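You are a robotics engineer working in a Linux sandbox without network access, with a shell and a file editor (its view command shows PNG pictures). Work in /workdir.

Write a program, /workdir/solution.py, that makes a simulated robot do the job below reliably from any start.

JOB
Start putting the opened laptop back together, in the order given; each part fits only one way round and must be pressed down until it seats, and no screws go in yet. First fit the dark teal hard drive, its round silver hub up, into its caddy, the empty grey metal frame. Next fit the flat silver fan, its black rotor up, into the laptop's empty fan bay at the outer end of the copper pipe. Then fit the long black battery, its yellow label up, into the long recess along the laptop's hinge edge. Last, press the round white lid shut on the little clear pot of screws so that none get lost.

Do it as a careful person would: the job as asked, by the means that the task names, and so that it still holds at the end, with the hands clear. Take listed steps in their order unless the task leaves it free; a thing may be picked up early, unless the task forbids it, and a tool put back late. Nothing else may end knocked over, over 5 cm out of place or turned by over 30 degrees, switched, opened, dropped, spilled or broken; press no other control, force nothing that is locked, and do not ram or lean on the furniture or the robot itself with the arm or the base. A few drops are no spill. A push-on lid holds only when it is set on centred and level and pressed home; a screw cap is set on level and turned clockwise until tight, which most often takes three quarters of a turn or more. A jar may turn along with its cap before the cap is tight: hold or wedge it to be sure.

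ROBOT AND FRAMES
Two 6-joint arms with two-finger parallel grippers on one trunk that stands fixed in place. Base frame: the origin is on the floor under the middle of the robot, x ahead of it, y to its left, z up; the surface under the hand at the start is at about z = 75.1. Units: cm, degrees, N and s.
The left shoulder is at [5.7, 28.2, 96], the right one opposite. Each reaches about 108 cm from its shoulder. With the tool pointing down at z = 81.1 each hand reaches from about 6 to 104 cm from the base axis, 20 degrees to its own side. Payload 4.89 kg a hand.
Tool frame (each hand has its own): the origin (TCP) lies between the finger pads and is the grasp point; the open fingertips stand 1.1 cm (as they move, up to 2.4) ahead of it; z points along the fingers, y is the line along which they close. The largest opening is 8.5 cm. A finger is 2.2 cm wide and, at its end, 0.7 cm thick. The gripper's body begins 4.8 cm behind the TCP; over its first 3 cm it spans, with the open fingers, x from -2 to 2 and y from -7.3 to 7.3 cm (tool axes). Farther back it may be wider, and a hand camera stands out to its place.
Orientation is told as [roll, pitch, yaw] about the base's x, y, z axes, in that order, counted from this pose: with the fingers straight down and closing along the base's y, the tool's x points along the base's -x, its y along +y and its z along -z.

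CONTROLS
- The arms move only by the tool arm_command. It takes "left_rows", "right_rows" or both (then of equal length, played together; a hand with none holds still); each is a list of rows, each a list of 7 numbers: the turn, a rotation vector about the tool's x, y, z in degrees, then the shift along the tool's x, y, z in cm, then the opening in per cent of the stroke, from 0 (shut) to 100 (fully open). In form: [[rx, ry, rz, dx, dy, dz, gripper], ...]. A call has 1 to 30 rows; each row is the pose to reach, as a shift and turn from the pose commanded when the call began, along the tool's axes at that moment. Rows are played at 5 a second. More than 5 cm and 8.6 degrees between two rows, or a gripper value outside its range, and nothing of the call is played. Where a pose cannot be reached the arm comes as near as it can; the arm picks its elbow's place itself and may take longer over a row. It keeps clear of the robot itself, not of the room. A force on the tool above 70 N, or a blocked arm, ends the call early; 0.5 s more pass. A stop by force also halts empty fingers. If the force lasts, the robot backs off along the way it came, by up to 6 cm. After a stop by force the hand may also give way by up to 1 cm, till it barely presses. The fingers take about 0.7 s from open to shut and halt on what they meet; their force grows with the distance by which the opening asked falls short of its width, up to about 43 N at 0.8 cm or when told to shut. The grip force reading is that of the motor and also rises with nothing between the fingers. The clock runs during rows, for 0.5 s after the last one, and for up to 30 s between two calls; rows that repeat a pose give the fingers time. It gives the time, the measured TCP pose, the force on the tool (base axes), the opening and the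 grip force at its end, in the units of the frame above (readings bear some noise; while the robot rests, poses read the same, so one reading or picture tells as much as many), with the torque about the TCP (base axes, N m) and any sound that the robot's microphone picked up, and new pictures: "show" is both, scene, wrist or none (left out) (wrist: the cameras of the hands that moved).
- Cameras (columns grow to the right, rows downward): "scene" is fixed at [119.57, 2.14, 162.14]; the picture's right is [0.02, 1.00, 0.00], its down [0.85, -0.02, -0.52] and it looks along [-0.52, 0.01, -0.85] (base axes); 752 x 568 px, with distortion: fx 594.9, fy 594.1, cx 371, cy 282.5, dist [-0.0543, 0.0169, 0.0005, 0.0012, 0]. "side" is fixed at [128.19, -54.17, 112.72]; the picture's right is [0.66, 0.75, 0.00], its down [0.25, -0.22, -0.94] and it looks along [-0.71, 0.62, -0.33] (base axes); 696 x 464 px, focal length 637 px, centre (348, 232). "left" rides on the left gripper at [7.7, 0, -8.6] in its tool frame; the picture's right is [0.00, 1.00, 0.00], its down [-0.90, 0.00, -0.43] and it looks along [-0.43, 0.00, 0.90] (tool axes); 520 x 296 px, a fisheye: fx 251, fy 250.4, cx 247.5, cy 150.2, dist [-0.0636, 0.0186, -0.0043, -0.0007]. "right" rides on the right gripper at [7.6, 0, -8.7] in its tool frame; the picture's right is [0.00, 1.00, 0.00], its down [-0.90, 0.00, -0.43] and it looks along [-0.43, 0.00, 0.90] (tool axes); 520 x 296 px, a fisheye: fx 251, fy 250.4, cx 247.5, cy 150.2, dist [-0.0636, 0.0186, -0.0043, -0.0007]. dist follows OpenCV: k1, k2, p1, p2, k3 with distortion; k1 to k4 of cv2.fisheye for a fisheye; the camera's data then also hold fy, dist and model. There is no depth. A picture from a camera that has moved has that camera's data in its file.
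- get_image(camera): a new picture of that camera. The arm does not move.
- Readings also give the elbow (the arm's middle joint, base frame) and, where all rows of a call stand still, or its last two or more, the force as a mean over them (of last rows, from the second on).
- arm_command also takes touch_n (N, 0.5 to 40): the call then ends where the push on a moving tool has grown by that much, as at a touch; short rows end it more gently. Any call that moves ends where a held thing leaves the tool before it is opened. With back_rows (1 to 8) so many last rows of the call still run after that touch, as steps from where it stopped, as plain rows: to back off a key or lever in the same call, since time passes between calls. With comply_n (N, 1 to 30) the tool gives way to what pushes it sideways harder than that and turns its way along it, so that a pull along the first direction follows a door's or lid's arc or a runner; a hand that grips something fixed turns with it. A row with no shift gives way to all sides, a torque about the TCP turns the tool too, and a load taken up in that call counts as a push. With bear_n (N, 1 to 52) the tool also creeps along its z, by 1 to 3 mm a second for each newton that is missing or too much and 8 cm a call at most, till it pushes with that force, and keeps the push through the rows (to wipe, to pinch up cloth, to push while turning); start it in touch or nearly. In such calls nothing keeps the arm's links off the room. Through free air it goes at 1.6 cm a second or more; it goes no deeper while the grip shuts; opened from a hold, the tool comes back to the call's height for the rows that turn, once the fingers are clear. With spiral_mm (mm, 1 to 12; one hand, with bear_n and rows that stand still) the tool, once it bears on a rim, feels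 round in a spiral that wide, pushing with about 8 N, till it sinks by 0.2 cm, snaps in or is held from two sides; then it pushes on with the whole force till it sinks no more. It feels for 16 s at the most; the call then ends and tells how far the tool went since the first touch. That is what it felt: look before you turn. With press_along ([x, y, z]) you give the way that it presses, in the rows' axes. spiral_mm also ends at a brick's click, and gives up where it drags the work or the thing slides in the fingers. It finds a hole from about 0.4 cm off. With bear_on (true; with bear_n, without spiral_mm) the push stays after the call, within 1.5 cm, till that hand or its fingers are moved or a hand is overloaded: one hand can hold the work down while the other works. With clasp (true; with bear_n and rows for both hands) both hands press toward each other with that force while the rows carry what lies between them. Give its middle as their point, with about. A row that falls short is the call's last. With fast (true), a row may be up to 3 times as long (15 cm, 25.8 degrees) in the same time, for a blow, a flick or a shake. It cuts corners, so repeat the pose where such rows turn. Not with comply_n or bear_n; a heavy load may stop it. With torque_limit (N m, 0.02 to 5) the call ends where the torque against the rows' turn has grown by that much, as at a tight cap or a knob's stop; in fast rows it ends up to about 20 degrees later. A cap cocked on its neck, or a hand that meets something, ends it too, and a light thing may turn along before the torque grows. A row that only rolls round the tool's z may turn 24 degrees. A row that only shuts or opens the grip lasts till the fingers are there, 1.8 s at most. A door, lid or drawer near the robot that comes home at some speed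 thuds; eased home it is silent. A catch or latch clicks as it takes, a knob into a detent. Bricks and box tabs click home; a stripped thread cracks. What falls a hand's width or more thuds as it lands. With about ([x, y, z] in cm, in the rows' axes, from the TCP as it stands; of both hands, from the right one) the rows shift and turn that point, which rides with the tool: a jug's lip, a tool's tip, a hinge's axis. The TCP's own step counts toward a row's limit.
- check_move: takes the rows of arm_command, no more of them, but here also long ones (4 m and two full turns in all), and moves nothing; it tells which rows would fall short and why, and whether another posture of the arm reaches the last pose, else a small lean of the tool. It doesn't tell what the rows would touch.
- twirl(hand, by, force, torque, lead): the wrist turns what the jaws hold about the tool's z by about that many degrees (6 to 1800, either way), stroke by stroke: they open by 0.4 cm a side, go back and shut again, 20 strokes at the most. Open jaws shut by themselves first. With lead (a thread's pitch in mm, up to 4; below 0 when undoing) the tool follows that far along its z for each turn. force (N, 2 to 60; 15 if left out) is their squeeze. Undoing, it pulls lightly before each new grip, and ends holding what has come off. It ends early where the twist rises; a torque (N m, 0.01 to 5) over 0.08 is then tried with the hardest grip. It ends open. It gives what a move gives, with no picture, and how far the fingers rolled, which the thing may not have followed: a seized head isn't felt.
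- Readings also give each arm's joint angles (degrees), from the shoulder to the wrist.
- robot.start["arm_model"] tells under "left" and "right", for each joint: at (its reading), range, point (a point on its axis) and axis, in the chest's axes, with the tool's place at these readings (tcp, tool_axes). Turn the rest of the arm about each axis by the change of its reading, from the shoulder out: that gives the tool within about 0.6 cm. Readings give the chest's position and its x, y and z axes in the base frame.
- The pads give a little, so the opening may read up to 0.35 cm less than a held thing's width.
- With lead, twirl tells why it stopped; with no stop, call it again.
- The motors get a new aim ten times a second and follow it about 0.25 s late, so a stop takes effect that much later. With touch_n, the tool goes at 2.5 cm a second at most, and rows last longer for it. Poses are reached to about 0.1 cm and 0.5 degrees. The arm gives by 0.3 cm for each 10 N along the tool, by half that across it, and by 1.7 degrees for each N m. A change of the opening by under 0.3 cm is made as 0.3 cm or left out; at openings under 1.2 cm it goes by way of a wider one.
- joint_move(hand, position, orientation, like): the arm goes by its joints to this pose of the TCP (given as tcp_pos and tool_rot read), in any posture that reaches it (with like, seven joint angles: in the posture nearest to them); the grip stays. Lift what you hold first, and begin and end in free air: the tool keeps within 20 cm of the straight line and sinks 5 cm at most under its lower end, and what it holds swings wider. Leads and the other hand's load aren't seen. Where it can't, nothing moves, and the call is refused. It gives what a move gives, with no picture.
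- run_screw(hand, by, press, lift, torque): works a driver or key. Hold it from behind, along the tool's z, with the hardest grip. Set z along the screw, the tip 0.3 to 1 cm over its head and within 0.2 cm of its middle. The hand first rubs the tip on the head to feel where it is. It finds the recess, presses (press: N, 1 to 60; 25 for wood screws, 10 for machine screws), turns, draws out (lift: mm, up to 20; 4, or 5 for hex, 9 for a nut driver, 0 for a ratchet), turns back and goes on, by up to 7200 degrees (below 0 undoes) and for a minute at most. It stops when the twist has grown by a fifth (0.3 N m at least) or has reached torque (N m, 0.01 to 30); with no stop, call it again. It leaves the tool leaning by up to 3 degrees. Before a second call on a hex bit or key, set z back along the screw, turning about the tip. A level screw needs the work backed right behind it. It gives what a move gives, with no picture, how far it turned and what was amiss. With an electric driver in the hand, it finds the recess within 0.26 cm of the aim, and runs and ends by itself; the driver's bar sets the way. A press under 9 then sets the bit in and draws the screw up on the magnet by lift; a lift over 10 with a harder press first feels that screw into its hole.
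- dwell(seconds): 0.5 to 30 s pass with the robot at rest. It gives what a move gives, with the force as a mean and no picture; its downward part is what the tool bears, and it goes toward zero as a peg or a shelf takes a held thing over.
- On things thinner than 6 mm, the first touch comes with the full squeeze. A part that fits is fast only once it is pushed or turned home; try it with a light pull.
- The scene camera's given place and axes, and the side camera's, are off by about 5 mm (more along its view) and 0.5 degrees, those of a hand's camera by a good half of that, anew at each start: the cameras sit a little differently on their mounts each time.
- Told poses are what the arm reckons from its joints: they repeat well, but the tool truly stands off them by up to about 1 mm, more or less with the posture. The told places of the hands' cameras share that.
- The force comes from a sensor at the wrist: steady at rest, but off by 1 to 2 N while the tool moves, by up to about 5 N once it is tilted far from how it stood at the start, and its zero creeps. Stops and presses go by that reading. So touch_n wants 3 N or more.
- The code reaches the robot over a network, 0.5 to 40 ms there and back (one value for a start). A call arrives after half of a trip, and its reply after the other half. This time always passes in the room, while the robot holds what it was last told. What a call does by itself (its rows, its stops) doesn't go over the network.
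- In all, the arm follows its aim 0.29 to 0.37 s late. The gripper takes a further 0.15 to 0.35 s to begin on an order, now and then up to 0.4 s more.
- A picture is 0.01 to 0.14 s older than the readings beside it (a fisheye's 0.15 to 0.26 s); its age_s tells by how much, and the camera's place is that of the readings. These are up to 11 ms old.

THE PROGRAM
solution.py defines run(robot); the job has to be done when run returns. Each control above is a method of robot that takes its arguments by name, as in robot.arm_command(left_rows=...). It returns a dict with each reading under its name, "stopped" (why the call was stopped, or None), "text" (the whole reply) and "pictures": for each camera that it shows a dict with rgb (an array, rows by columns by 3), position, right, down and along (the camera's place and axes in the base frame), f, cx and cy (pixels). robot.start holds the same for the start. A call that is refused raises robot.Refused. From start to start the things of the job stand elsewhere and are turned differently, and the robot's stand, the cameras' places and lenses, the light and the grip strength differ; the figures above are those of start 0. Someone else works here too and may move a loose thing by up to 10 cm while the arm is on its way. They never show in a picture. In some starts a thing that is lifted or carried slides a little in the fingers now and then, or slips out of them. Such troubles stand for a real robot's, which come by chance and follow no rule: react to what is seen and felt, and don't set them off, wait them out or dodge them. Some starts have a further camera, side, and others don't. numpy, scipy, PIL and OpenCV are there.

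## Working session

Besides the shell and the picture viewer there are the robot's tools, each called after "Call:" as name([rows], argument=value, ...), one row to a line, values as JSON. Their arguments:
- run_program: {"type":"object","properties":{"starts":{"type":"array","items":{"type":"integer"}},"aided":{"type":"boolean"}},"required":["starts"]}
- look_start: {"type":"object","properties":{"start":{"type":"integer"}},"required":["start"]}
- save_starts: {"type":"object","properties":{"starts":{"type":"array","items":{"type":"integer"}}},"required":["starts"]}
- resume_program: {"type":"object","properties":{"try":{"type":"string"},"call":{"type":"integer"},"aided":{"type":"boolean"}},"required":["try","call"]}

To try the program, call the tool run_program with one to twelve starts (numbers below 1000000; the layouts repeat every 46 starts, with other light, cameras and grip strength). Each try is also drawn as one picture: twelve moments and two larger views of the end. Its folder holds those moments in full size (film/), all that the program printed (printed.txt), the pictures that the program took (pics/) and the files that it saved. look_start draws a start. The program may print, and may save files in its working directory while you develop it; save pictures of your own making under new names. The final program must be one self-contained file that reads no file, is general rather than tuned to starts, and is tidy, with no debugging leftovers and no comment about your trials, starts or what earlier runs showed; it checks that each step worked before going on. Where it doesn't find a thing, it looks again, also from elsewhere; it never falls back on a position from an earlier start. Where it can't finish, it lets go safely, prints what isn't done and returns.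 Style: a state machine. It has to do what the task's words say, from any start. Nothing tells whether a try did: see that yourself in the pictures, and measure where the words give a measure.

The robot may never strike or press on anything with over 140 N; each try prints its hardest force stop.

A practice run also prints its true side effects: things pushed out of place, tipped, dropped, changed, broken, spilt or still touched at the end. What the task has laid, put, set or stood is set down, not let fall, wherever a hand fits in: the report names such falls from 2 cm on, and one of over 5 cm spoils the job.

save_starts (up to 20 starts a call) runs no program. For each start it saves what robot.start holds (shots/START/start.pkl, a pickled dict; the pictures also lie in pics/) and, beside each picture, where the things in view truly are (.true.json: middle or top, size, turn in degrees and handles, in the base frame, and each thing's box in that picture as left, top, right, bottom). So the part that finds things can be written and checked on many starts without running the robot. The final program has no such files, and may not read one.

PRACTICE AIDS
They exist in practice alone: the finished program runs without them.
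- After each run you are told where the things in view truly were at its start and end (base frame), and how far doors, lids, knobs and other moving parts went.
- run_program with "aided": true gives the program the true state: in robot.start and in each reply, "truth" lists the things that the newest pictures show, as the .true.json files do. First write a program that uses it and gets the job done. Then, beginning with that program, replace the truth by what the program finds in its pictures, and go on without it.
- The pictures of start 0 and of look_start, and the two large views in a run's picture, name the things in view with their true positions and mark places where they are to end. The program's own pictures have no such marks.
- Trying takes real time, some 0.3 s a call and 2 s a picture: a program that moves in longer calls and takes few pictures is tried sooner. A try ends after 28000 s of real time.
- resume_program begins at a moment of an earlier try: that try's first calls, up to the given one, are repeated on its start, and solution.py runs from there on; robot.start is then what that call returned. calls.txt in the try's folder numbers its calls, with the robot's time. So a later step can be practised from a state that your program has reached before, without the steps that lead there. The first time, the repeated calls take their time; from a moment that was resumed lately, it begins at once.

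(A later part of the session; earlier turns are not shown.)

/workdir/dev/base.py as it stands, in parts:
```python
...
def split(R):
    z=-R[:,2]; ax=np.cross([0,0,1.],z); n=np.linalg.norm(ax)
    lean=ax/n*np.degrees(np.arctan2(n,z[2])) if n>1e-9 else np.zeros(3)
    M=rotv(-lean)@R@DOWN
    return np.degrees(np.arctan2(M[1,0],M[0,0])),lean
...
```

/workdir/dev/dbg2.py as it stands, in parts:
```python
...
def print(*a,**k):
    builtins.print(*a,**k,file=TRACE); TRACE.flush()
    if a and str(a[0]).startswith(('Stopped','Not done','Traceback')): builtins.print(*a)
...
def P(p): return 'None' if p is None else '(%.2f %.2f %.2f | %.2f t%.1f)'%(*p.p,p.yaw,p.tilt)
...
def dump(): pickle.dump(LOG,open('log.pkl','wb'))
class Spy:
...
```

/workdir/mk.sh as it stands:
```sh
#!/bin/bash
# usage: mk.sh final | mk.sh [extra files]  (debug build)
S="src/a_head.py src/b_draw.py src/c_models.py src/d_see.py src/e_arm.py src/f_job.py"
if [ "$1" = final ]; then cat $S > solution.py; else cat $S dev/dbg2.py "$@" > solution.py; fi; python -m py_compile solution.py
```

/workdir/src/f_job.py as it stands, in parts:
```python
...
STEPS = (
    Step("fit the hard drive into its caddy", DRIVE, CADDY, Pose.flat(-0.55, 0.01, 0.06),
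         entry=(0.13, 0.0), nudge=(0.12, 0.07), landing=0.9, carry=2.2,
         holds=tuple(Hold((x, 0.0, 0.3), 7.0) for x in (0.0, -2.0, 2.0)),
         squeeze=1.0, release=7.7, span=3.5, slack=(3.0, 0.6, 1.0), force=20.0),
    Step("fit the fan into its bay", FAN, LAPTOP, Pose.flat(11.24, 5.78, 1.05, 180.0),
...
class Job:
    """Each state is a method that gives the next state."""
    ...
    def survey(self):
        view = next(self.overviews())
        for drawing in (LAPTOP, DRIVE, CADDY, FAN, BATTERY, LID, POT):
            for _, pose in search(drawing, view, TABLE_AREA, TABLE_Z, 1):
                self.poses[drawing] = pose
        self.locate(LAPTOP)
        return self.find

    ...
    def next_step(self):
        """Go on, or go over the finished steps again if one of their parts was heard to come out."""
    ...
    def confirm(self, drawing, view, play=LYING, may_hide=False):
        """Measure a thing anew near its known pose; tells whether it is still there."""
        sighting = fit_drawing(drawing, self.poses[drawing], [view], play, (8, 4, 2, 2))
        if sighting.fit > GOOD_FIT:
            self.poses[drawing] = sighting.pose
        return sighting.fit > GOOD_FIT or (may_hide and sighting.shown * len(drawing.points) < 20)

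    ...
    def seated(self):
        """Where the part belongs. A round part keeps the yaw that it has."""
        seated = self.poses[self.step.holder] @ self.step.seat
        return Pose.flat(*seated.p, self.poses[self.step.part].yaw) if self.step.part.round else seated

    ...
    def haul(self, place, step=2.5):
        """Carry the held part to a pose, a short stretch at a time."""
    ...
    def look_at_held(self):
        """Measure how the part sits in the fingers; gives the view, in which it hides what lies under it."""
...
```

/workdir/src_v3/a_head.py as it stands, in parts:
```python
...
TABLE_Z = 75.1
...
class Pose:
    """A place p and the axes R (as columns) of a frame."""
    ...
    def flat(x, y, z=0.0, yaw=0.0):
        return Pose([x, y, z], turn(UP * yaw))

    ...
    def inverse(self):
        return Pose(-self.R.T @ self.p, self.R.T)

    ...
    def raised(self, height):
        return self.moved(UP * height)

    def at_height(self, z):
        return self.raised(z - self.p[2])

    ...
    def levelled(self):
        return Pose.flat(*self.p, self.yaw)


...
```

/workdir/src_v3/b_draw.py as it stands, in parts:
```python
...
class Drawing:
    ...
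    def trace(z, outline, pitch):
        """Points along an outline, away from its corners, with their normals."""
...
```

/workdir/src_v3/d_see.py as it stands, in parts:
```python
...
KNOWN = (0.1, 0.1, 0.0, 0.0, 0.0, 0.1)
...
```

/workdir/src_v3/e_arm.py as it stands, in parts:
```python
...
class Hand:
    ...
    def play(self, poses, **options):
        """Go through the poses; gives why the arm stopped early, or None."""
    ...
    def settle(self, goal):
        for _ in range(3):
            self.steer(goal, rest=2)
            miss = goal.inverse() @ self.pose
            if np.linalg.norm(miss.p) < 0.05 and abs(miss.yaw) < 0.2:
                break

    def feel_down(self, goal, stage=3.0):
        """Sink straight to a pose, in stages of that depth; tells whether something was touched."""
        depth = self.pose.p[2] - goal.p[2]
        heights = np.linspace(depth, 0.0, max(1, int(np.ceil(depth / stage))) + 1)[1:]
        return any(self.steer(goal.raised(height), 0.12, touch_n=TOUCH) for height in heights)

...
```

```bash
cd /workdir && cat > dev/popstat.py <<'E'
import re,glob,sys
for f in sorted(sum((glob.glob(f'runs/{r}*/trace.txt') for r in sys.argv[1:]),[])):
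    st=None;out=[]
    for l in open(f):
        m=re.match(r't\d+ c\d+ (\w+) (.*?) \[',l)
        if m: st=m.groups()
        if 'heard' in l and 'pop' in l: out.append(st)
        if 'passed its limit' in l: out.append(('FORCE',)+st)
    if out: print(f.split('/')[1],out[:12])
E
python dev/popstat.py 017 018 019 021 022 029 035
for f in runs/0{22,29,35}*/trace.txt; do echo $(echo $f | cut -d/ -f2) $(grep "LET_GO battery" $f | tail -1 | sed 's/.*miss//') '=>' $(grep "JUDGE battery" $f | grep True | tail -1 | sed 's/.*miss//'); done
```

```text
017_start46 [('LOWER', 'fan')]
018_start57 [('LET_GO', 'fan')]
018_start73 [('LET_GO', 'fan')]
019_start57 [('LET_GO', 'fan')]
019_start63 [('LET_GO', 'fan'), ('CARRY', 'battery'), ('FORCE', 'FIND', 'battery'), ('FORCE', 'FIND', 'battery')]
019_start73 [('LET_GO', 'fan')]
021_start83 [('LET_GO', 'fan'), ('LOWER', 'battery')]
021_start89 [('FORCE', 'LET_GO', 'battery')]
021_start98 [('LET_GO', 'fan')]
022_start101 [('FORCE', 'PICK', 'battery'), ('FORCE', 'PICK', 'battery')]
022_start102 [('LET_GO', 'fan'), ('LOWER', 'battery')]
022_start105 [('LET_GO', 'fan')]
022_start106 [('LET_GO', 'fan')]
029_start114 [('LET_GO', 'fan')]
029_start118 [('LET_GO', 'fan')]
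029_start120 [('LOWER', 'battery')]
029_start123 [('LET_GO', 'fan')]
035_start126 [('LET_GO', 'fan')]
035_start129 [('LET_GO', 'fan')]
035_start131 [('LET_GO', 'fan')]
035_start132 [('LOWER', 'battery'), ('FORCE', 'PRESS', 'battery')]
022_start101 (0.02 0.02 0.06 | -0.12 t0.4) => (0.00 0.02 0.00 | -0.26 t1.1) snapped True
022_start102 (0.06 0.03 0.16 | 0.13 t1.0) => (-0.00 0.03 0.02 | 0.14 t2.4) snapped True
022_start105 (-0.04 0.00 -0.02 | 0.08 t0.5) => (-0.00 0.01 0.02 | -0.03 t2.0) snapped True
022_start106 (0.04 0.01 -0.01 | 0.31 t0.8) => (-0.01 0.02 0.01 | 0.28 t2.4) snapped True
022_start107 (0.03 0.05 0.16 | -0.04 t1.0) => (0.01 -0.05 -0.05 | -0.06 t1.1) snapped True
022_start108 (0.05 0.03 0.01 | -0.02 t0.3) => (0.00 0.00 0.00 | -0.28 t1.8) snapped True
022_start110 (-0.01 -0.01 0.02 | 0.00 t0.3) => (-0.01 -0.02 -0.03 | -0.07 t0.8) snapped True
022_start111 (0.02 0.06 -0.02 | 0.17 t0.8) => (-0.02 0.04 0.05 | 0.08 t1.8) snapped True
022_start69 t661 c406 LET_GO battery [left] held None w 4.37 =>
022_start83 (0.03 0.07 0.03 | 0.07 t0.7) => (-0.01 -0.09 -0.12 | 0.22 t3.2) snapped True
029_start112 (-0.06 0.01 -0.01 | -0.04 t0.4) => (-0.03 0.01 0.00 | -0.07 t0.1) snapped True
029_start113 (-0.06 -0.02 0.08 | -0.27 t0.7) => (0.02 -0.02 -0.02 | -0.43 t0.4) snapped True
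029_start114 (-0.00 0.00 -0.05 | 0.23 t0.2) => (0.01 -0.05 -0.02 | 0.27 t2.1) snapped True
029_start116 (0.01 -0.02 0.02 | 0.07 t0.6) => (-0.01 -0.02 -0.02 | -0.09 t0.3) snapped True
029_start118 (0.02 0.01 -0.04 | 0.03 t0.1) => (0.02 -0.03 -0.03 | -0.13 t0.7) snapped True
029_start120 (0.04 0.04 0.02 | -0.05 t0.7) => (-0.04 0.03 0.02 | -0.10 t2.0) snapped True
029_start121 (0.02 0.03 -0.00 | 0.21 t1.3) => (-0.01 0.01 0.02 | -0.01 t1.3) snapped True
029_start122 (0.02 0.00 -0.03 | -0.04 t0.2) => (0.01 -0.03 -0.02 | 0.00 t0.7) snapped True
029_start123 (0.05 0.00 -0.01 | -0.13 t0.4) => (0.01 -0.06 -0.06 | -0.01 t1.8) snapped True
029_start125 (0.01 -0.00 -0.13 | 0.26 t0.8) => (-0.00 0.01 0.00 | 0.33 t0.9) snapped True
035_start126 (0.02 -0.01 -0.00 | -0.25 t0.3) => (0.00 -0.03 -0.03 | -0.19 t0.1) snapped True
035_start127 (0.01 -0.00 0.09 | -0.15 t0.6) => (-0.02 0.00 -0.01 | -0.20 t1.3) snapped True
035_start128 (0.01 -0.00 -0.02 | 0.25 t0.2) => (-0.01 0.00 -0.00 | 0.26 t0.8) snapped True
035_start129 (-0.02 -0.00 -0.05 | -0.14 t0.3) => (-0.02 -0.00 -0.00 | -0.29 t0.4) snapped True
035_start130 (-0.01 0.02 0.05 | -0.19 t0.6) => (-0.01 -0.05 -0.03 | 0.00 t1.9) snapped True
035_start131 (-0.02 0.01 -0.00 | 0.34 t0.4) => (-0.01 0.01 0.01 | 0.11 t1.4) snapped True
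035_start132 (0.07 0.06 0.03 | -0.23 t0.8) => (0.01 0.00 0.00 | -0.50 t1.7) snapped True
035_start133 (0.02 0.04 0.02 | -0.05 t0.7) => (-0.01 -0.01 -0.01 | -0.08 t1.0) snapped True
035_start134 (-0.02 0.01 -0.02 | -0.14 t0.7) => (-0.00 -0.02 -0.01 | -0.16 t0.4) snapped True
035_start135 (0.05 0.03 0.02 | 0.03 t0.1) => (-0.01 -0.01 -0.02 | -0.15 t0.1) snapped True
035_start136 (-0.03 0.02 0.03 | -0.05 t1.0) => (-0.02 0.01 0.01 | -0.14 t2.4) snapped True
035_start137 (0.04 -0.02 -0.00 | 0.02 t0.2) => (-0.01 -0.03 -0.00 | -0.02 t0.6) snapped True
```

```bash
cd /workdir && cat dev/multi.py; python dev/multi.py 2 raw 035_start132:37,38,46,48
```

```text
# usage: multi.py zoom raw|fit RUN:i,j RUN:k ... -> tmp/a.png
import sys,subprocess
from PIL import Image
z,mode=sys.argv[1:3]; ims=[]
for a in sys.argv[3:]:
    r,i=a.split(':')
    for k in i.split(','):
        subprocess.run(['python','/workdir/dev/show.py',r,k,z]+(['raw'] if mode=='raw' else []))
        im=Image.open('/workdir/tmp/a.png').copy(); ims.append(im.crop((0,0,int(520*float(z)),int(296*float(z)))))
w,h=ims[0].size; c=max(1,1600//w); o=Image.new('RGB',(w*c,h*((len(ims)+c-1)//c)))
for n,im in enumerate(ims): o.paste(im,(n%c*w,n//c*h))
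o.save('/workdir/tmp/a.png')
```

View /workdir/tmp/a.png

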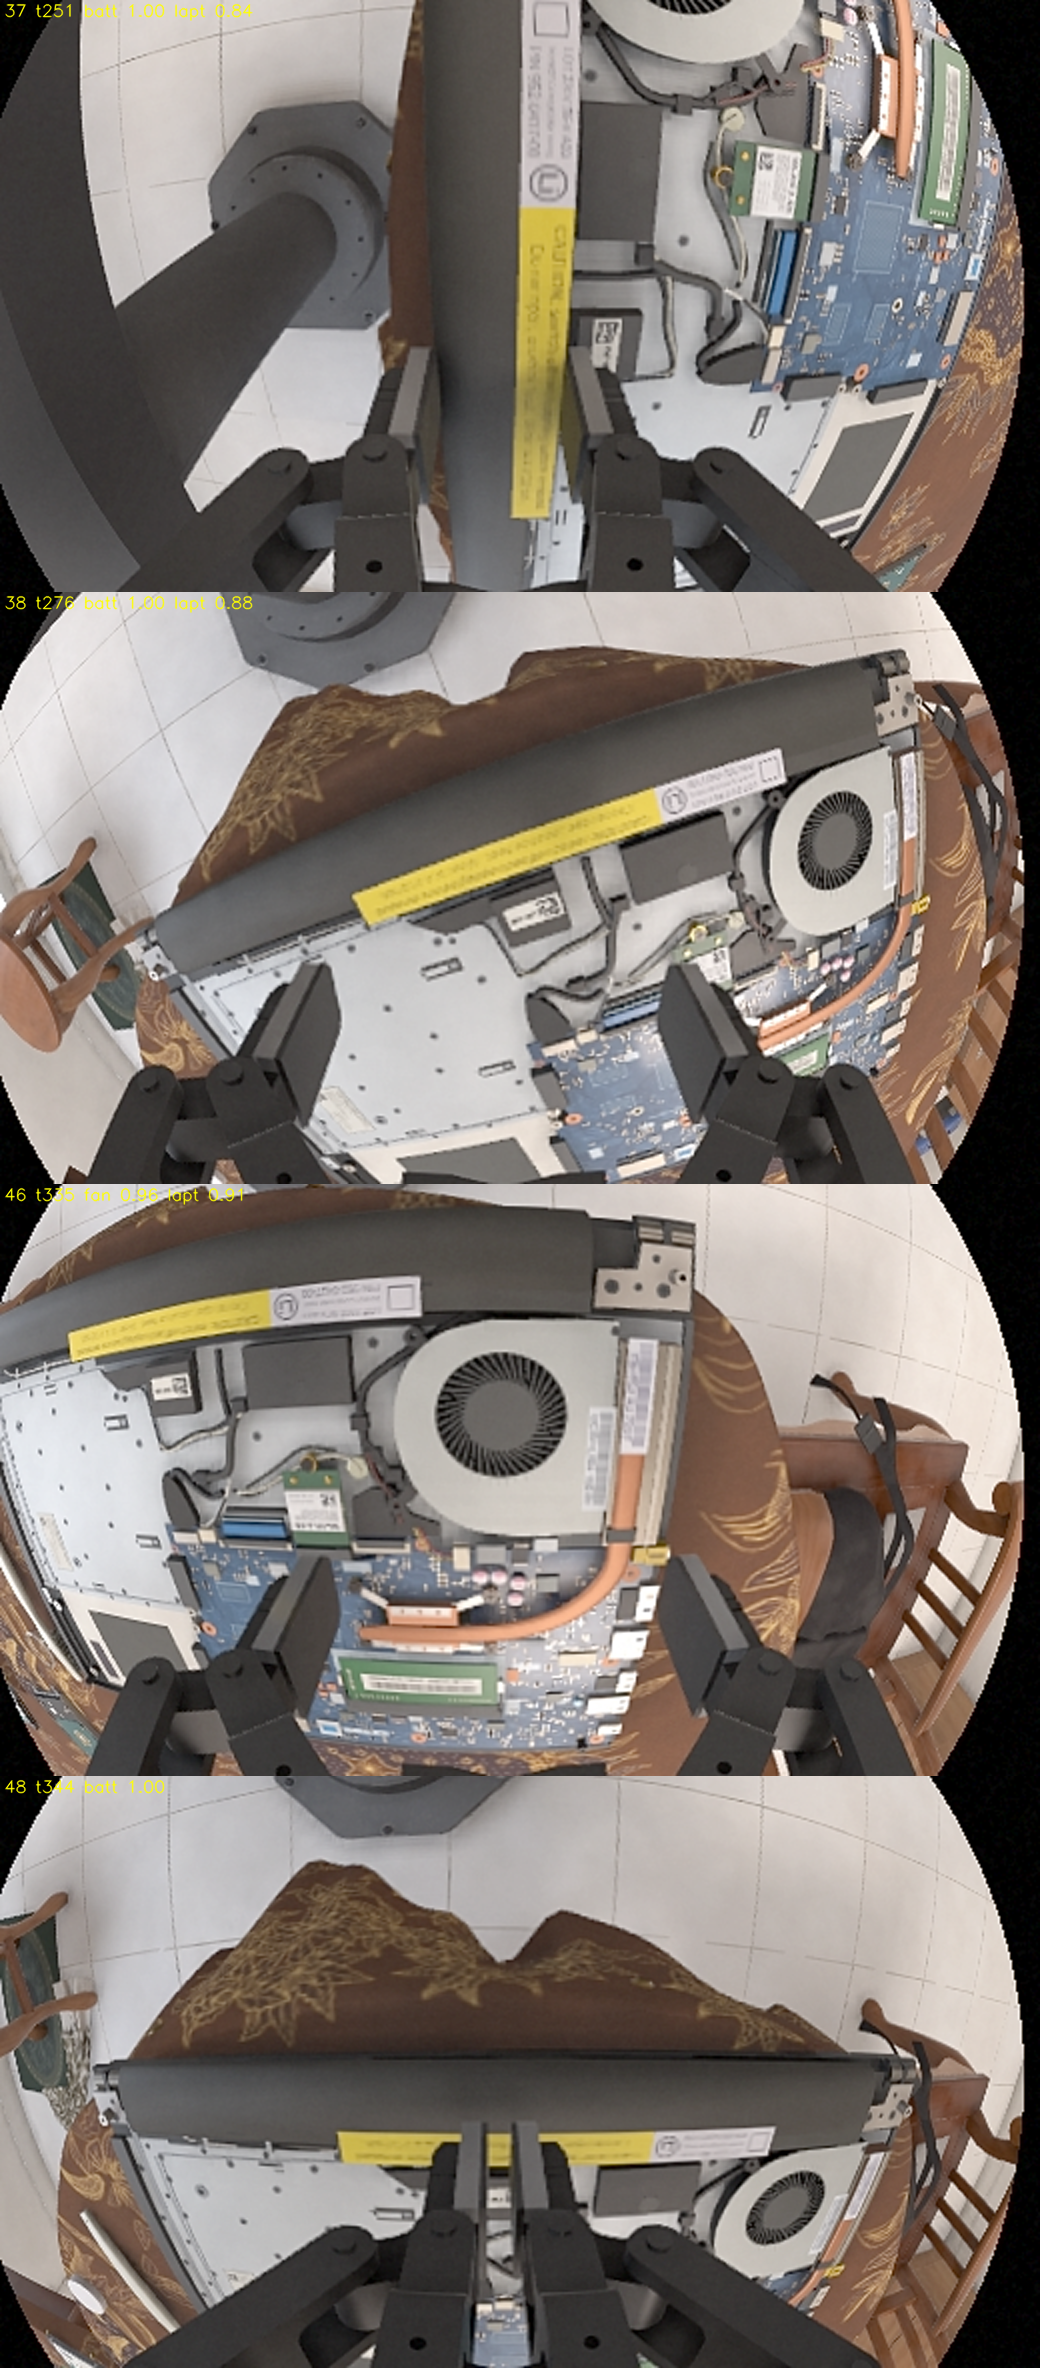

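```bash
cd /workdir && for r in 021_start83 022_start102 029_start120; do echo == $r; grep -A22 "LOWER battery" runs/$r/trace.txt | cut -c1-170 | head -30; grep -E "JUDGE fan" runs/$r/trace.txt | tail -3; done; for f in runs/0{22,29,35}*/trace.txt; do echo $(echo $f | cut -d/ -f2) $(grep "JUDGE fan" $f | grep True | head -1 | sed 's/.*miss//'); done
```

```text
== 021_start83
t409 c261 LOWER battery [left] held (0.09 0.04 -2.45 | -179.95 t0.3) w 3.27
     v60 HELD (0.07 0.04 -2.45 | -179.96 t0.3) [1.0, 1.0, 0.9, 0.87]
     v60 laptop (51.57 22.64 75.10 | 85.74 t0.0) fit 0.86 shown 0.13 moved 0.05 
      >> t420 heard: pop
     feel True off goal (0.00 0.01 0.55 | 0.01 t0.5) tip 1.47 F [ 0.   0.1 -1.7] w 3.27
      >> t425 heard: snap
     push [3, 10, 12, 18, 4] sank 0.17 True
t428 c275 LET_GO battery [left] held (0.07 0.04 -2.45 | -179.96 t0.3) w 3.27 miss (0.02 0.01 0.03 | -0.10 t0.6)
t432 c277 FIND battery [left] 
     v61 REC battery (40.88 22.79 76.17 | 85.84 t2.3) fit 0.99 shown 1.00 [0.99, 0.99, 0.17, 0.16, 0.99, 0.2]
     v61 laptop (51.49 22.67 75.10 | 85.82 t0.0) fit 0.91 shown 0.38 moved 0.08 
t437 c281 JUDGE battery [left] miss (-0.02 -0.06 -0.05 | 0.02 t2.3) snapped True
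t437 c281 FIND hard drive [left] 
     v62 REC hard drive (93.21 -0.89 75.10 | -146.23 t0.0) fit 1.00 shown 1.00 [1.0, 1.0, 1.0, 1.0, 0.14, 0.35, 0.98, 1.0, 0.07]
     v62 caddy (92.67 -1.16 75.10 | -146.35 t0.0) fit 0.81 shown 0.71 moved 0.22 
t446 c285 JUDGE hard drive [left] miss (-0.05 0.06 -0.06 | 0.12 t0.0) snapped False
t446 c285 PRESS hard drive [left] 
      >> t462 right hand out of reach, approached as far as the arm can: row 4 (row 4: joint 3 at its end (1 is at the shoulder); short by 1.1 cm and 0.0 degrees)
Stopped: the right arm cannot get where it has to
Not done: fit the hard drive into its caddy
Not done: fit the fan into its bay
Not done: fit the battery into its recess
Not done: press the lid shut on the pot of screws
t243 c153 JUDGE fan [right] miss (9.84 45.29 -1.05 | 4.27 t0.0) snapped False
t306 c190 JUDGE fan [left] miss (9.19 37.78 -1.05 | 3.22 t0.0) snapped False
t364 c230 JUDGE fan [left] miss (0.03 0.01 -0.06 | -0.04 t0.5) snapped True
== 022_start102
t384 c255 LOWER battery [left] held (0.04 -0.02 -2.46 | -179.82 t0.4) w 3.25
     v62 HELD (0.06 -0.03 -2.47 | -179.81 t0.4) [0.99, 1.0, 0.9, 0.88]
     v62 laptop (49.73 8.30 75.10 | 91.45 t0.0) fit 0.79 shown 0.12 moved 0.07 
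      >> t395 heard: pop
     feel True off goal (0.02 0.02 0.97 | 0.24 t0.2) tip 1.91 F [1.1 0.4 2.1] w 3.25
      >> t402 heard: snap
     push [2, 3, 4, 9, 13, 18, 4] sank 0.47 True
t404 c271 LET_GO battery [left] held (0.06 -0.03 -2.47 | -179.81 t0.4) w 3.25 miss (0.06 0.03 0.16 | 0.13 t1.0)
t408 c273 FIND battery [left] 
     v63 REC battery (39.03 7.49 76.24 | 91.47 t2.4) fit 0.99 shown 1.00 [0.99, 0.99, 0.15, 0.15, 0.99, 0.01]
     v63 laptop (49.69 8.37 75.10 | 91.33 t0.0) fit 0.87 shown 0.31 moved 0.07 
t413 c277 JUDGE battery [left] miss (-0.00 0.03 0.02 | 0.14 t2.4) snapped True
t413 c277 FIND hard drive [left] 
     v64 REC hard drive (78.27 -19.39 75.10 | 23.49 t0.0) fit 0.98 shown 1.00 [0.99, 0.98, 0.99, 0.98, 0.09, 0.11, 0.98, 0.98, 0.14]
     v65 REC caddy (78.73 -19.17 75.10 | 23.50 t0.0) fit 0.92 shown 0.71 [0.92, 0.92, 0.92, 0.76, 0.49, 0.51, 0.12, 0.1]
t422 c283 JUDGE hard drive [left] miss (0.04 -0.03 -0.06 | -0.01 t0.0) snapped False
t422 c283 PRESS hard drive [left] 
     v66 hard drive (78.23 -19.40 75.10 | 23.04 t0.0) fit 1.00 shown 0.74 moved 0.04 
     feel True off goal (-0.01 0.05 0.69 | 0.11 t0.1) tip 0.79 F [ 0.  -0.4  0.9] w 3.51
      >> t459 STOP stopped in row 10 (right hand): the held thing left the tool; the commanded pose is now the measured
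     push [4, 9, 13, 16, 21, 25, 29, 32, 37, 40, 44, 48, 52, 2] sank 0.01 False
t460 c305 FIND hard drive [right] 
     v67 REC hard drive (78.27 -19.38 75.10 | 23.20 t0.0) fit 0.98 shown 1.00 [0.99, 0.98, 0.99, 0.98, 0.08, 0.05, 0.98, 0.98, 0.09]
t340 c226 JUDGE fan [left] miss (0.00 0.00 -0.04 | 0.11 t0.4) snapped True
t474 c315 JUDGE fan [right] miss (-0.01 0.00 -0.04 | 0.58 t0.4) snapped False
t490 c326 JUDGE fan [right] miss (-0.01 0.00 -0.01 | 0.62 t0.4) snapped True
== 029_start120
t242 c154 LOWER battery [left] held (0.02 0.04 -2.37 | -179.75 t0.4) w 3.31
     v37 HELD (0.01 0.03 -2.38 | -179.74 t0.4) [1.0, 1.0, 0.9, 0.88]
     v37 laptop (49.69 13.34 75.10 | 91.31 t0.0) fit 0.79 shown 0.13 moved 0.02 
      >> t254 heard: pop
     feel True off goal (0.03 -0.06 0.57 | -0.06 t0.9) tip 1.43 F [-0.2 -0.2  1.7] w 3.28
      >> t259 heard: snap
     push [3, 8, 12, 19, 7] sank 0.20 True
t262 c169 LET_GO battery [left] held (0.01 0.03 -2.38 | -179.74 t0.4) w 3.31 miss (0.04 0.04 0.02 | -0.05 t0.7)
t266 c171 FIND battery [left] 
     v38 REC battery (38.98 12.51 76.24 | 91.07 t2.0) fit 0.99 shown 1.00 [0.99, 0.99, 0.16, 0.16, 0.99]
     v38 laptop (49.64 13.39 75.10 | 91.17 t0.0) fit 0.85 shown 0.46 moved 0.07 
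t271 c175 JUDGE battery [left] miss (-0.04 0.03 0.02 | -0.10 t2.0) snapped True
t271 c175 FIND hard drive [left] 
     v39 REC hard drive (80.32 8.00 75.10 | -173.36 t0.0) fit 0.99 shown 1.00 [0.99, 0.99, 0.99, 0.99, 0.09, 0.13, 0.99, 0.99, 0.04]
     v40 REC caddy (79.72 7.95 75.10 | -173.46 t0.0) fit 0.81 shown 0.71 [0.81, 0.81, 0.52, 0.67, 0.46, 0.66, 0.81, 0.22]
t282 c181 JUDGE hard drive [left] miss (-0.05 0.01 -0.06 | 0.10 t0.0) snapped False
t282 c181 PRESS hard drive [left] 
     v41 hard drive (80.31 8.03 75.10 | -173.27 t0.0) fit 0.95 shown 0.80 moved 0.03 
     feel True off goal (0.02 0.03 0.72 | 0.06 t0.5) tip 0.81 F [ 0.2 -0.9  0.8] w 3.49
     push [4, 8, 12, 15, 19, 23, 26, 30, 33, 37, 41, 45, 48, 50, 6] sank 0.01 False
      >> t314 STOP stopped in row 3 (left hand): the held thing left the tool; the commanded pose is now the measured o
t315 c202 FIND hard drive [left] 
     v42 REC hard drive (80.39 7.99 75.10 | -173.37 t0.0) fit 0.99 shown 1.00 [0.98, 0.99, 0.98, 0.99, 0.11, 0.09, 0.98, 0.99, 0.06]
t199 c127 JUDGE fan [left] miss (0.03 0.03 -0.06 | -0.04 t0.1) snapped True
t328 c212 JUDGE fan [left] miss (0.04 0.03 -0.05 | -0.12 t0.3) snapped False
t343 c223 JUDGE fan [left] miss (0.01 0.00 -0.01 | 0.03 t0.4) snapped True
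022_start101 (-0.00 0.00 -0.03 | 0.04 t0.3) snapped True
022_start102 (0.00 0.00 -0.04 | 0.11 t0.4) snapped True
022_start105 (-0.00 0.00 -0.02 | 0.18 t0.2) snapped True
022_start106 (-0.01 0.00 -0.00 | 0.19 t0.2) snapped True
022_start107 (-0.00 0.00 -0.03 | 0.26 t0.2) snapped True
022_start108 (-0.01 -0.01 0.03 | -0.12 t0.3) snapped True
022_start110 (0.01 0.00 -0.02 | -0.16 t0.3) snapped True
022_start111 (0.01 0.00 -0.03 | 0.07 t0.2) snapped True
022_start69 (0.00 0.00 -0.01 | 0.10 t0.5) snapped True
022_start83 (-0.00 0.01 -0.06 | -0.30 t0.5) snapped True
029_start112 (-0.00 0.00 -0.04 | 0.03 t0.2) snapped True
029_start113 (0.00 0.01 -0.02 | -0.07 t0.1) snapped True
029_start114 (0.00 0.00 -0.01 | 1.59 t0.2) snapped True
029_start116 (0.01 0.01 -0.05 | -0.49 t0.3) snapped True
029_start118 (-0.00 0.01 -0.02 | -0.27 t0.1) snapped True
029_start120 (0.03 0.03 -0.06 | -0.04 t0.1) snapped True
029_start121 (-0.00 -0.00 0.01 | 0.40 t0.5) snapped True
029_start122 (-0.01 0.01 -0.04 | -0.08 t0.2) snapped True
029_start123 (-0.00 0.00 -0.03 | -0.14 t0.2) snapped True
029_start125 (-0.00 0.01 -0.06 | 0.21 t0.2) snapped True
035_start126 (-0.00 0.01 -0.04 | -0.01 t0.1) snapped True
035_start127 (0.00 0.00 0.00 | 0.45 t0.3) snapped True
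035_start128 (0.01 0.00 -0.01 | 0.26 t0.0) snapped True
035_start129 (0.00 -0.00 0.00 | -0.41 t0.3) snapped True
035_start130 (0.01 0.01 -0.06 | 0.06 t0.3) snapped True
035_start131 (0.01 -0.00 0.02 | -0.07 t0.2) snapped True
035_start132 (0.01 0.00 -0.03 | 0.00 t0.3) snapped True
035_start133 (0.00 -0.00 0.01 | 0.37 t0.2) snapped True
035_start134 (0.00 0.00 -0.02 | -0.30 t0.1) snapped True
035_start135 (-0.00 -0.00 -0.01 | 0.13 t0.1) snapped True
035_start136 (-0.00 0.01 -0.03 | 0.47 t0.3) snapped True
035_start137 (0.00 -0.01 -0.03 | 0.20 t0.2) snapped True
```

```bash
cd /workdir && cat > dev/x8.py <<'E'

def run(robot):
    import builtins
    R=Spy(robot); J=Job(R)
    try:
        J.survey()
        J.todo=[STEPS[1],STEPS[2]]; st=J.next_step()
        while not (st.__name__=='lower' and J.step is STEPS[2]):
            try: st=st()
            except Slipped: st=J.let_go
        step,hand=J.step,J.hand; out=[]
        for dy in (0.3,0.22,0.16,0.11,0.06,0.01,-0.04,-0.09,-0.14):
            e=J.seated()@Pose.flat(0.05,dy)
            J.haul(e.at_height(TABLE_Z+step.carry),step=0.6)
            J.confirm(step.holder,J.look_at_held(),KNOWN,may_hide=True)
            goal=J.seated()@Pose.flat(0.05,dy)@J.held.inverse()
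            hand.settle(goal.at_height(hand.pose.p[2]-0.3)); f0=hand.force.copy()
            t=hand.feel_down(goal.raised(-0.35),stage=0.35)
            m=J.seated().inverse()@hand.pose@J.held
            hand.play([hand.aim]*3)
            f=J.seated().R.T@(hand.force-f0)
            h0=J.held; J.look_at_held(); m2=J.seated().inverse()@hand.pose@J.held
            out.append('dy %.2f: z %.2f y %.2f Fy %.1f Fz %.1f | seen %s %s%s'%(dy,m.p[2],m.p[1],f[1],f[2],P(m2),'POP' if J.ear.loosened else '',' SNAP' if J.ear.snapped else ''))
            if J.ear.snapped: break
            J.ear.loosened=False
            J.haul((hand.pose@J.held).levelled().at_height(TABLE_Z+step.carry),step=0.5)
        builtins.print('\n'.join(out))
    except Exception: traceback.print_exc(); builtins.print('\n'.join(out))
    dump()
E
./mk.sh dev/x8.py
```

```text
(no output)
```

Call:
run_program(starts=[46,58,71,73,132])

```text
start 46: the program ran to its end; ended at 335 s after 240 calls; force stops 0; side effects: battery is still touched; picture: runs/036_start46/film.png
truly, at the start (base frame, cm): drive caddy middle [94.7, 3.3, 75.4], turned -9.0 degrees; opened laptop middle [54.1, 14.6, 76.5], turned 91.0 degrees; screw pot middle [60.3, -9.0, 76.1], turned -90.0 degrees; laptop screen lid middle [54.0, 14.6, 75.3], turned to -0.0 degrees (shut 0.0, open 130.0); wireless card middle [56.9, 9.9, 76.7], turned 91.0 degrees; screw pot lid middle [57.0, -18.0, 75.4], turned -90.0 degrees; 4 GB memory module middle [47.8, 6.7, 76.6], turned 91.0 degrees; laptop battery middle [68.6, 11.4, 75.5], turned -90.0 degrees; toothbrush middle [54.9, -8.3, 75.8], turned 23.0 degrees; copper heat sink middle [56.4, 3.5, 76.6], turned 91.0 degrees; hard drive middle [79.0, 18.0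, 75.4], turned 0.0 degrees; solid state drive middle [75.5, -33.0, 75.4], turned -98.0 degrees; 8 GB memory module middle [82.0, -40.0, 75.2], turned -78.0 degrees; steel parts dish middle [90.0, 33.0, 76.6], turned -90.0 degrees
truly, at the end (base frame, cm): drive caddy middle [94.7, 3.3, 75.4], turned -9.0 degrees; opened laptop middle [54.1, 14.6, 76.5], turned 91.0 degrees; screw pot middle [60.3, -9.0, 76.1], turned -90.0 degrees; laptop battery middle [64.7, 15.5, 78.5], turned 91.0 degrees; wireless card screw middle [58.4, 9.9, 76.6], turned 91.0 degrees; wireless card middle [56.9, 9.9, 76.7], turned 91.0 degrees; laptop screen lid middle [54.0, 14.6, 75.3], turned to -0.0 degrees (shut 0.0, open 130.0); fan rotor middle [60.2, 3.5, 76.5], turned to -7.5 degrees (shut 0.0, open 360.0); heat sink screw middle [53.4, 8.8, 76.7], turned 91.0 degrees; laptop fan middle [59.6, 3.6, 76.5], turned 91.0 degrees; hard drive middle [79.0, 18.0, 75.4], turned 0.0 degrees; heat sink screw middle [50.5, 8.7, 76.7], turned 91.0 degrees; heat sink screw middle [53.3, 3.6, 76.7], turned 91.0 degrees; copper heat sink middle [56.4, 3.5, 76.6], turned 91.0 degrees; heat sink screw middle [50.5, 3.6, 76.7], turned 91.0 degrees; 4 GB memory module middle [47.9, 6.7, 76.6], turned 91.0 degrees
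truly, parts that move: laptop screen lid turns from 0 (shut) to 130 (open) degrees: -0 at the start, -0 to -0 on the way, -0 at the end; fan rotor turns from 0 (shut) to 360 (open) degrees: 0 at the start, -7.6 to 0.1 on the way, -7.5 at the end
dy 0.30: z 0.08 y 0.28 Fy 0.1 Fz 1.1 | seen (0.11 0.30 0.08 | 0.38 t0.1) 
dy 0.22: z 0.09 y 0.27 Fy 0.1 Fz 1.8 | seen (0.09 0.22 0.09 | 0.29 t0.2) 
dy 0.16: z 0.18 y 0.11 Fy -0.7 Fz 0.0 | seen (0.06 0.11 0.18 | 0.34 t0.1) 
dy 0.11: z 0.21 y 0.04 Fy -1.1 Fz -0.1 | seen (0.06 0.07 0.20 | -0.21 t0.3) 
dy 0.06: z 0.14 y 0.06 Fy -0.3 Fz -0.1 | seen (0.09 0.05 0.14 | -0.10 t0.4) 
dy 0.01: z 0.15 y 0.03 Fy 0.0 Fz 0.2 | seen (0.04 0.03 0.17 | -0.08 t0.4) 
dy -0.04: z 0.17 y -0.01 Fy 0.1 Fz 1.7 | seen (0.07 -0.02 0.15 | -0.02 t0.4) 
dy -0.09: z 0.18 y -0.06 Fy 0.5 Fz 0.9 | seen (0.06 -0.05 0.19 | 0.01 t0.2) 
dy -0.14: z 0.14 y -0.07 Fy 0.3 Fz 0.7 | seen (0.07 -0.04 0.15 | 0.13 t0.4)

start 58: the program ran to its end; ended at 313 s after 221 calls; force stops 0; side effects: battery is still touched; picture: runs/036_start58/film.png
truly, at the start (base frame, cm): drive caddy middle [78.7, 7.7, 75.4], turned 168.0 degrees; opened laptop middle [49.6, 13.3, 76.5], turned -89.0 degrees; screw pot middle [60.3, -9.0, 76.1], turned -90.0 degrees; screw pot lid middle [57.0, -18.0, 75.4], turned -90.0 degrees; toothbrush middle [54.9, -8.3, 75.8], turned 23.0 degrees; solid state drive middle [75.5, -33.0, 75.4], turned -98.0 degrees; 4 GB memory module middle [55.9, 21.2, 76.6], turned -89.0 degrees; steel parts dish middle [90.0, 33.0, 76.6], turned -90.0 degrees; hard drive middle [79.0, 18.0, 75.4], turned 0.0 degrees; copper heat sink middle [47.3, 24.5, 76.6], turned -89.0 degrees; laptop battery middle [68.6, 11.4, 75.5],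 turned -90.0 degrees; wireless card middle [46.8, 18.1, 76.7], turned -89.0 degrees; 8 GB memory module middle [82.0, -40.0, 75.2], turned -78.0 degrees; fan rotor middle [91.0, 16.0, 75.4], turned to 0.0 degrees (shut 0.0, open 360.0); laptop screen lid middle [49.7, 13.3, 75.3], turned to -0.0 degrees (shut 0.0, open 130.0); laptop fan middle [91.6, 15.8, 75.4], turned -90.0 degrees
truly, at the end (base frame, cm): drive caddy middle [78.7, 7.7, 75.4], turned 168.0 degrees; opened laptop middle [49.6, 13.4, 76.5], turned -89.0 degrees; screw pot middle [60.3, -9.0, 76.1], turned -90.0 degrees; laptop battery middle [39.1, 12.7, 78.5], turned -89.0 degrees; wireless card screw middle [45.3, 18.1, 76.6], turned -89.0 degrees; wireless card middle [46.8, 18.1, 76.7], turned -89.0 degrees; laptop screen lid middle [49.7, 13.4, 75.3], turned to -0.0 degrees (shut 0.0, open 130.0); fan rotor middle [43.6, 24.5, 76.5], turned to 0.1 degrees (shut 0.0, open 360.0); heat sink screw middle [50.3, 19.2, 76.7], turned -89.0 degrees; laptop fan middle [44.2, 24.4, 76.5], turned -89.0 degrees; heat sink screw middle [53.2, 19.2, 76.7], turned -89.0 degrees; heat sink screw middle [50.4, 24.3, 76.7], turned -89.0 degrees; copper heat sink middle [47.3, 24.5, 76.6], turned -89.0 degrees; heat sink screw middle [53.3, 24.4, 76.7], turned -89.0 degrees; 4 GB memory module middle [55.9, 21.3, 76.6], turned -89.0 degrees; toothbrush middle [54.9, -8.3, 75.8], turned 23.0 degrees
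truly, parts that move: fan rotor turns from 0 (shut) to 360 (open) degrees: 0 at the start, 0 to 0.1 on the way, 0.1 at the end; laptop screen lid turns from 0 (shut) to 130 (open) degrees: -0 at the start, -0 to -0 on the way, -0 at the end
dy 0.30: z 0.30 y 0.29 Fy -0.0 Fz -0.1 | seen (0.07 0.32 0.29 | 0.21 t0.2) 
dy 0.22: z 0.07 y 0.24 Fy -0.1 Fz 0.7 | seen (0.10 0.27 0.02 | -0.13 t0.2) 
dy 0.16: z 0.20 y 0.20 Fy -0.5 Fz 1.6 | seen (0.09 0.19 0.18 | 0.19 t0.3) 
dy 0.11: z 0.21 y 0.08 Fy -0.4 Fz 0.7 | seen (0.05 0.10 0.20 | -0.15 t0.2) 
dy 0.06: z 0.20 y 0.04 Fy -2.0 Fz 1.3 | seen (0.01 0.06 0.19 | 0.37 t0.5) 
dy 0.01: z 0.17 y 0.05 Fy -0.6 Fz 1.4 | seen (-0.01 0.06 0.17 | -0.17 t0.5) 
dy -0.04: z 0.17 y -0.03 Fy 0.5 Fz 2.5 | seen (0.07 -0.09 0.22 | -0.07 t0.3) 
dy -0.09: z 0.23 y -0.11 Fy 0.2 Fz 1.4 | seen (0.08 -0.10 0.23 | -0.15 t0.4) 
dy -0.14: z 0.23 y -0.07 Fy -0.4 Fz 2.7 | seen (0.09 -0.09 0.25 | 0.22 t0.2)

start 71: the program ran to its end; ended at 281 s after 198 calls; force stops 0; side effects: battery is still touched; picture: runs/036_start71/film.png
truly, at the start (base frame, cm): drive caddy middle [88.5, 8.0, 75.4], turned 162.0 degrees; opened laptop middle [49.6, 18.3, 76.5], turned -89.0 degrees; screw pot middle [60.3, -4.0, 76.1], turned -90.0 degrees; screw pot lid middle [57.0, -13.0, 75.4], turned -90.0 degrees; solid state drive middle [75.5, -28.0, 75.4], turned -98.0 degrees; toothbrush middle [54.9, -3.3, 75.8], turned 23.0 degrees; 4 GB memory module middle [55.9, 26.2, 76.6], turned -89.0 degrees; copper heat sink middle [47.3, 29.5, 76.6], turned -89.0 degrees; steel parts dish middle [90.0, 38.0, 76.6], turned -90.0 degrees; 8 GB memory module middle [82.0, -35.0, 75.2], turned -78.0 degrees; hard drive middle [79.0, 23.0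, 75.4], turned 0.0 degrees; wireless card middle [46.8, 23.1, 76.7], turned -89.0 degrees; laptop battery middle [68.6, 16.4, 75.5], turned -90.0 degrees; wireless card screw middle [45.3, 23.0, 76.6], turned -89.0 degrees; laptop charging plug middle [96.5, -23.9, 75.5], turned 0.0 degrees; laptop screen lid middle [49.7, 18.3, 75.3], turned to -0.0 degrees (shut 0.0, open 130.0)
truly, at the end (base frame, cm): drive caddy middle [88.5, 8.0, 75.4], turned 162.0 degrees; opened laptop middle [49.5, 18.3, 76.5], turned -89.0 degrees; screw pot middle [60.3, -4.0, 76.1], turned -90.0 degrees; laptop battery middle [39.1, 17.5, 78.4], turned -89.0 degrees; wireless card screw middle [45.2, 23.0, 76.6], turned -89.0 degrees; wireless card middle [46.7, 23.0, 76.7], turned -89.0 degrees; laptop screen lid middle [49.6, 18.3, 75.3], turned to -0.0 degrees (shut 0.0, open 130.0); fan rotor middle [43.5, 29.5, 76.5], turned to 0.0 degrees (shut 0.0, open 360.0); heat sink screw middle [50.2, 24.2, 76.7], turned -89.0 degrees; laptop fan middle [44.1, 29.3, 76.5], turned -88.0 degrees; heat sink screw middle [53.1, 24.2, 76.7], turned -89.0 degrees; heat sink screw middle [50.3, 29.3, 76.7], turned -89.0 degrees; copper heat sink middle [47.2, 29.4, 76.6], turned -89.0 degrees; heat sink screw middle [53.2, 29.4, 76.7], turned -89.0 degrees; 4 GB memory module middle [55.8, 26.2, 76.6], turned -89.0 degrees; toothbrush middle [54.9, -3.3, 75.8], turned 23.0 degrees
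truly, parts that move: laptop screen lid turns from 0 (shut) to 130 (open) degrees: -0 at the start, -0 to -0 on the way, -0 at the end; fan rotor turns from 0 (shut) to 360 (open) degrees: 0 at the start, 0 to 0 on the way, 0 at the end
dy 0.30: z 0.21 y 0.27 Fy -0.3 Fz 0.8 | seen (0.15 0.26 0.22 | -0.00 t0.3) 
dy 0.22: z 0.12 y 0.26 Fy 0.9 Fz 1.2 | seen (0.06 0.26 0.09 | -0.02 t0.2) 
dy 0.16: z 0.28 y 0.12 Fy 0.5 Fz -0.8 | seen (-0.05 0.11 0.29 | 0.03 t0.2) 
dy 0.11: z 0.22 y 0.03 Fy -0.1 Fz 0.1 | seen (0.02 0.05 0.23 | 0.05 t0.3) 
dy 0.06: z 0.11 y 0.04 Fy -0.2 Fz 2.0 | seen (0.04 0.02 0.12 | 0.19 t0.4) 
dy 0.01: z 0.13 y 0.01 Fy 0.1 Fz 2.7 | seen (0.04 0.05 0.13 | 0.07 t0.3) 
dy -0.04: z 0.16 y -0.03 Fy 0.5 Fz 1.7 | seen (0.02 -0.01 0.16 | 0.06 t0.3) 
dy -0.09: z 0.27 y -0.05 Fy 2.7 Fz -0.1 | seen (0.05 -0.02 0.27 | 0.11 t0.4) 
dy -0.14: z 0.32 y -0.21 Fy -0.8 Fz 0.6 | seen (0.02 -0.24 0.33 | 0.13 t0.4)

start 73: the program ran to its end; ended at 283 s after 211 calls; force stops 0; side effects: battery is still touched; picture: runs/036_start73/film.png
truly, at the start (base frame, cm): drive caddy middle [89.0, 0.4, 75.4], turned 159.0 degrees; opened laptop middle [49.6, 13.3, 76.5], turned -89.0 degrees; screw pot middle [60.3, -9.0, 76.1], turned -90.0 degrees; caddy screw middle [88.0, 33.0, 76.3], turned -90.0 degrees; fan screw middle [88.5, 31.5, 76.3], turned -90.0 degrees; hard drive middle [79.0, 18.0, 75.4], turned 0.0 degrees; caddy screw middle [90.0, 31.0, 76.3], turned -90.0 degrees; steel parts dish middle [90.0, 33.0, 76.6], turned -90.0 degrees; 4 GB memory module middle [55.9, 21.2, 76.6], turned -89.0 degrees; screw pot lid middle [57.0, -18.0, 75.4], turned -90.0 degrees; solid state drive middle [75.5, -33.0, 75.4], turned -98.0 degrees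; laptop battery middle [68.6, 11.4, 75.5], turned -90.0 degrees; copper heat sink middle [47.3, 24.5, 76.6], turned -89.0 degrees; fan rotor middle [91.0, 16.0, 75.4], turned to 0.0 degrees (shut 0.0, open 360.0); toothbrush middle [54.9, -8.3, 75.8], turned 23.0 degrees; laptop fan middle [91.6, 15.8, 75.4], turned -90.0 degrees
truly, at the end (base frame, cm): drive caddy middle [89.0, 0.4, 75.4], turned 159.0 degrees; opened laptop middle [49.5, 13.3, 76.5], turned -89.0 degrees; screw pot middle [60.3, -9.0, 76.1], turned -90.0 degrees; laptop battery middle [38.9, 12.5, 78.5], turned -89.0 degrees; wireless card screw middle [45.2, 18.0, 76.6], turned -89.0 degrees; wireless card middle [46.7, 18.1, 76.7], turned -89.0 degrees; laptop screen lid middle [49.6, 13.3, 75.3], turned to -0.0 degrees (shut 0.0, open 130.0); fan rotor middle [43.5, 24.5, 76.5], turned to 0.1 degrees (shut 0.0, open 360.0); heat sink screw middle [50.2, 19.2, 76.7], turned -89.0 degrees; laptop fan middle [44.1, 24.4, 76.5], turned -88.0 degrees; heat sink screw middle [53.1, 19.2, 76.7], turned -89.0 degrees; heat sink screw middle [50.3, 24.3, 76.7], turned -89.0 degrees; copper heat sink middle [47.2, 24.5, 76.6], turned -89.0 degrees; heat sink screw middle [53.2, 24.4, 76.7], turned -89.0 degrees; 4 GB memory module middle [55.8, 21.2, 76.6], turned -89.0 degrees; toothbrush middle [54.9, -8.3, 75.8], turned 23.0 degrees
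truly, parts that move: fan rotor turns from 0 (shut) to 360 (open) degrees: 0 at the start, 0 to 0.1 on the way, 0.1 at the end; laptop screen lid turns from 0 (shut) to 130 (open) degrees: -0 at the start, -0 to -0 on the way, -0 at the end
dy 0.30: z 0.24 y 0.15 Fy -1.5 Fz 0.1 | seen (0.08 0.12 0.25 | -0.25 t0.3) 
dy 0.22: z 0.22 y 0.17 Fy -2.3 Fz 0.7 | seen (0.07 0.14 0.22 | 0.23 t0.3) 
dy 0.16: z 0.35 y 0.12 Fy -2.9 Fz 0.7 | seen (0.04 0.11 0.32 | -0.27 t0.3) 
dy 0.11: z 0.31 y 0.08 Fy 0.4 Fz 0.0 | seen (0.09 0.09 0.31 | -0.35 t0.4) 
dy 0.06: z 0.31 y 0.06 Fy -0.9 Fz 1.5 | seen (0.07 0.09 0.35 | 0.15 t0.4) 
dy 0.01: z 0.18 y 0.02 Fy -0.1 Fz 2.5 | seen (0.06 0.04 0.19 | -0.32 t0.5) 
dy -0.04: z 0.23 y 0.01 Fy -0.1 Fz 1.5 | seen (0.06 0.00 0.24 | -0.15 t0.3) 
dy -0.09: z 0.20 y -0.02 Fy -0.1 Fz 0.8 | seen (0.04 -0.02 0.20 | -0.15 t0.6) 
dy -0.14: z 0.32 y -0.11 Fy -0.8 Fz 0.3 | seen (0.11 -0.12 0.32 | -0.04 t0.2)

start 132: the program ran to its end; ended at 372 s after 252 calls; force stops 0; side effects: battery is still touched; picture: runs/036_start132/film.png
truly, at the start (base frame, cm): drive caddy middle [68.8, -10.4, 75.4], turned -163.0 degrees; opened laptop middle [44.6, 18.3, 76.5], turned -89.0 degrees; screw pot middle [55.3, -4.0, 76.1], turned -90.0 degrees; screw pot lid middle [52.0, -13.0, 75.4], turned -90.0 degrees; toothbrush middle [49.9, -3.3, 75.8], turned 23.0 degrees; 4 GB memory module middle [50.9, 26.2, 76.6], turned -89.0 degrees; copper heat sink middle [42.3, 29.5, 76.6], turned -89.0 degrees; wireless card middle [41.8, 23.1, 76.7], turned -89.0 degrees; solid state drive middle [70.5, -28.0, 75.4], turned -98.0 degrees; laptop screen lid middle [44.7, 18.3, 75.3], turned to -0.0 degrees (shut 0.0, open 130.0); laptop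 battery middle [63.6, 16.4, 75.5], turned -90.0 degrees; hard drive middle [74.0, 23.0, 75.4], turned 0.0 degrees; 8 GB memory module middle [77.0, -35.0, 75.2], turned -78.0 degrees; caddy screw middle [83.0, 38.0, 76.3], turned -90.0 degrees; fan screw middle [83.5, 36.5, 76.3], turned -90.0 degrees; caddy screw middle [85.0, 36.0, 76.3], turned -90.0 degrees
truly, at the end (base frame, cm): drive caddy middle [68.8, -10.4, 75.4], turned -163.0 degrees; opened laptop middle [44.6, 18.3, 76.5], turned -89.0 degrees; screw pot middle [55.3, -4.0, 76.1], turned -90.0 degrees; laptop battery middle [34.1, 17.4, 78.5], turned -89.0 degrees; wireless card screw middle [40.3, 23.0, 76.6], turned -89.0 degrees; wireless card middle [41.8, 23.0, 76.7], turned -89.0 degrees; laptop screen lid middle [44.7, 18.3, 75.3], turned to -0.0 degrees (shut 0.0, open 130.0); fan rotor middle [38.5, 29.4, 76.5], turned to 0.1 degrees (shut 0.0, open 360.0); heat sink screw middle [45.3, 24.1, 76.7], turned -89.0 degrees; laptop fan middle [39.1, 29.3, 76.5], turned -89.0 degrees; heat sink screw middle [48.2, 24.2, 76.7], turned -89.0 degrees; heat sink screw middle [45.4, 29.3, 76.7], turned -89.0 degrees; copper heat sink middle [42.3, 29.4, 76.6], turned -89.0 degrees; heat sink screw middle [48.2, 29.3, 76.7], turned -89.0 degrees; 4 GB memory module middle [50.8, 26.2, 76.6], turned -89.0 degrees; toothbrush middle [49.9, -3.3, 75.8], turned 23.0 degrees
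truly, parts that move: laptop screen lid turns from 0 (shut) to 130 (open) degrees: -0 at the start, -0 to -0 on the way, -0 at the end; fan rotor turns from 0 (shut) to 360 (open) degrees: 0 at the start, 0 to 0.1 on the way, 0.1 at the end
dy 0.30: z 0.15 y 0.36 Fy 0.1 Fz 3.0 | seen (-0.01 0.30 0.16 | 0.07 t0.4) 
dy 0.22: z 0.29 y 0.17 Fy -3.2 Fz 3.0 | seen (0.00 0.15 0.31 | -0.02 t0.3) 
dy 0.16: z 0.36 y 0.14 Fy 0.3 Fz 2.0 | seen (0.08 0.17 0.32 | -0.01 t0.4) 
dy 0.11: z 0.18 y 0.09 Fy -0.7 Fz 2.4 | seen (0.05 0.08 0.17 | 0.13 t0.0) 
dy 0.06: z 0.15 y 0.09 Fy -0.6 Fz 2.7 | seen (0.01 0.05 0.13 | -0.09 t0.5) 
dy 0.01: z 0.21 y 0.01 Fy 0.4 Fz 2.3 | seen (0.03 0.03 0.21 | 0.33 t0.8) 
dy -0.04: z 0.13 y 0.01 Fy 0.3 Fz 2.1 | seen (0.09 0.03 0.12 | 0.26 t0.5) 
dy -0.09: z 0.31 y -0.02 Fy -0.1 Fz 3.0 | seen (0.03 -0.10 0.31 | -0.18 t0.3) 
dy -0.14: z 0.22 y -0.02 Fy 3.0 Fz 2.8 | seen (0.07 -0.04 0.21 | 0.10 t0.4)
```

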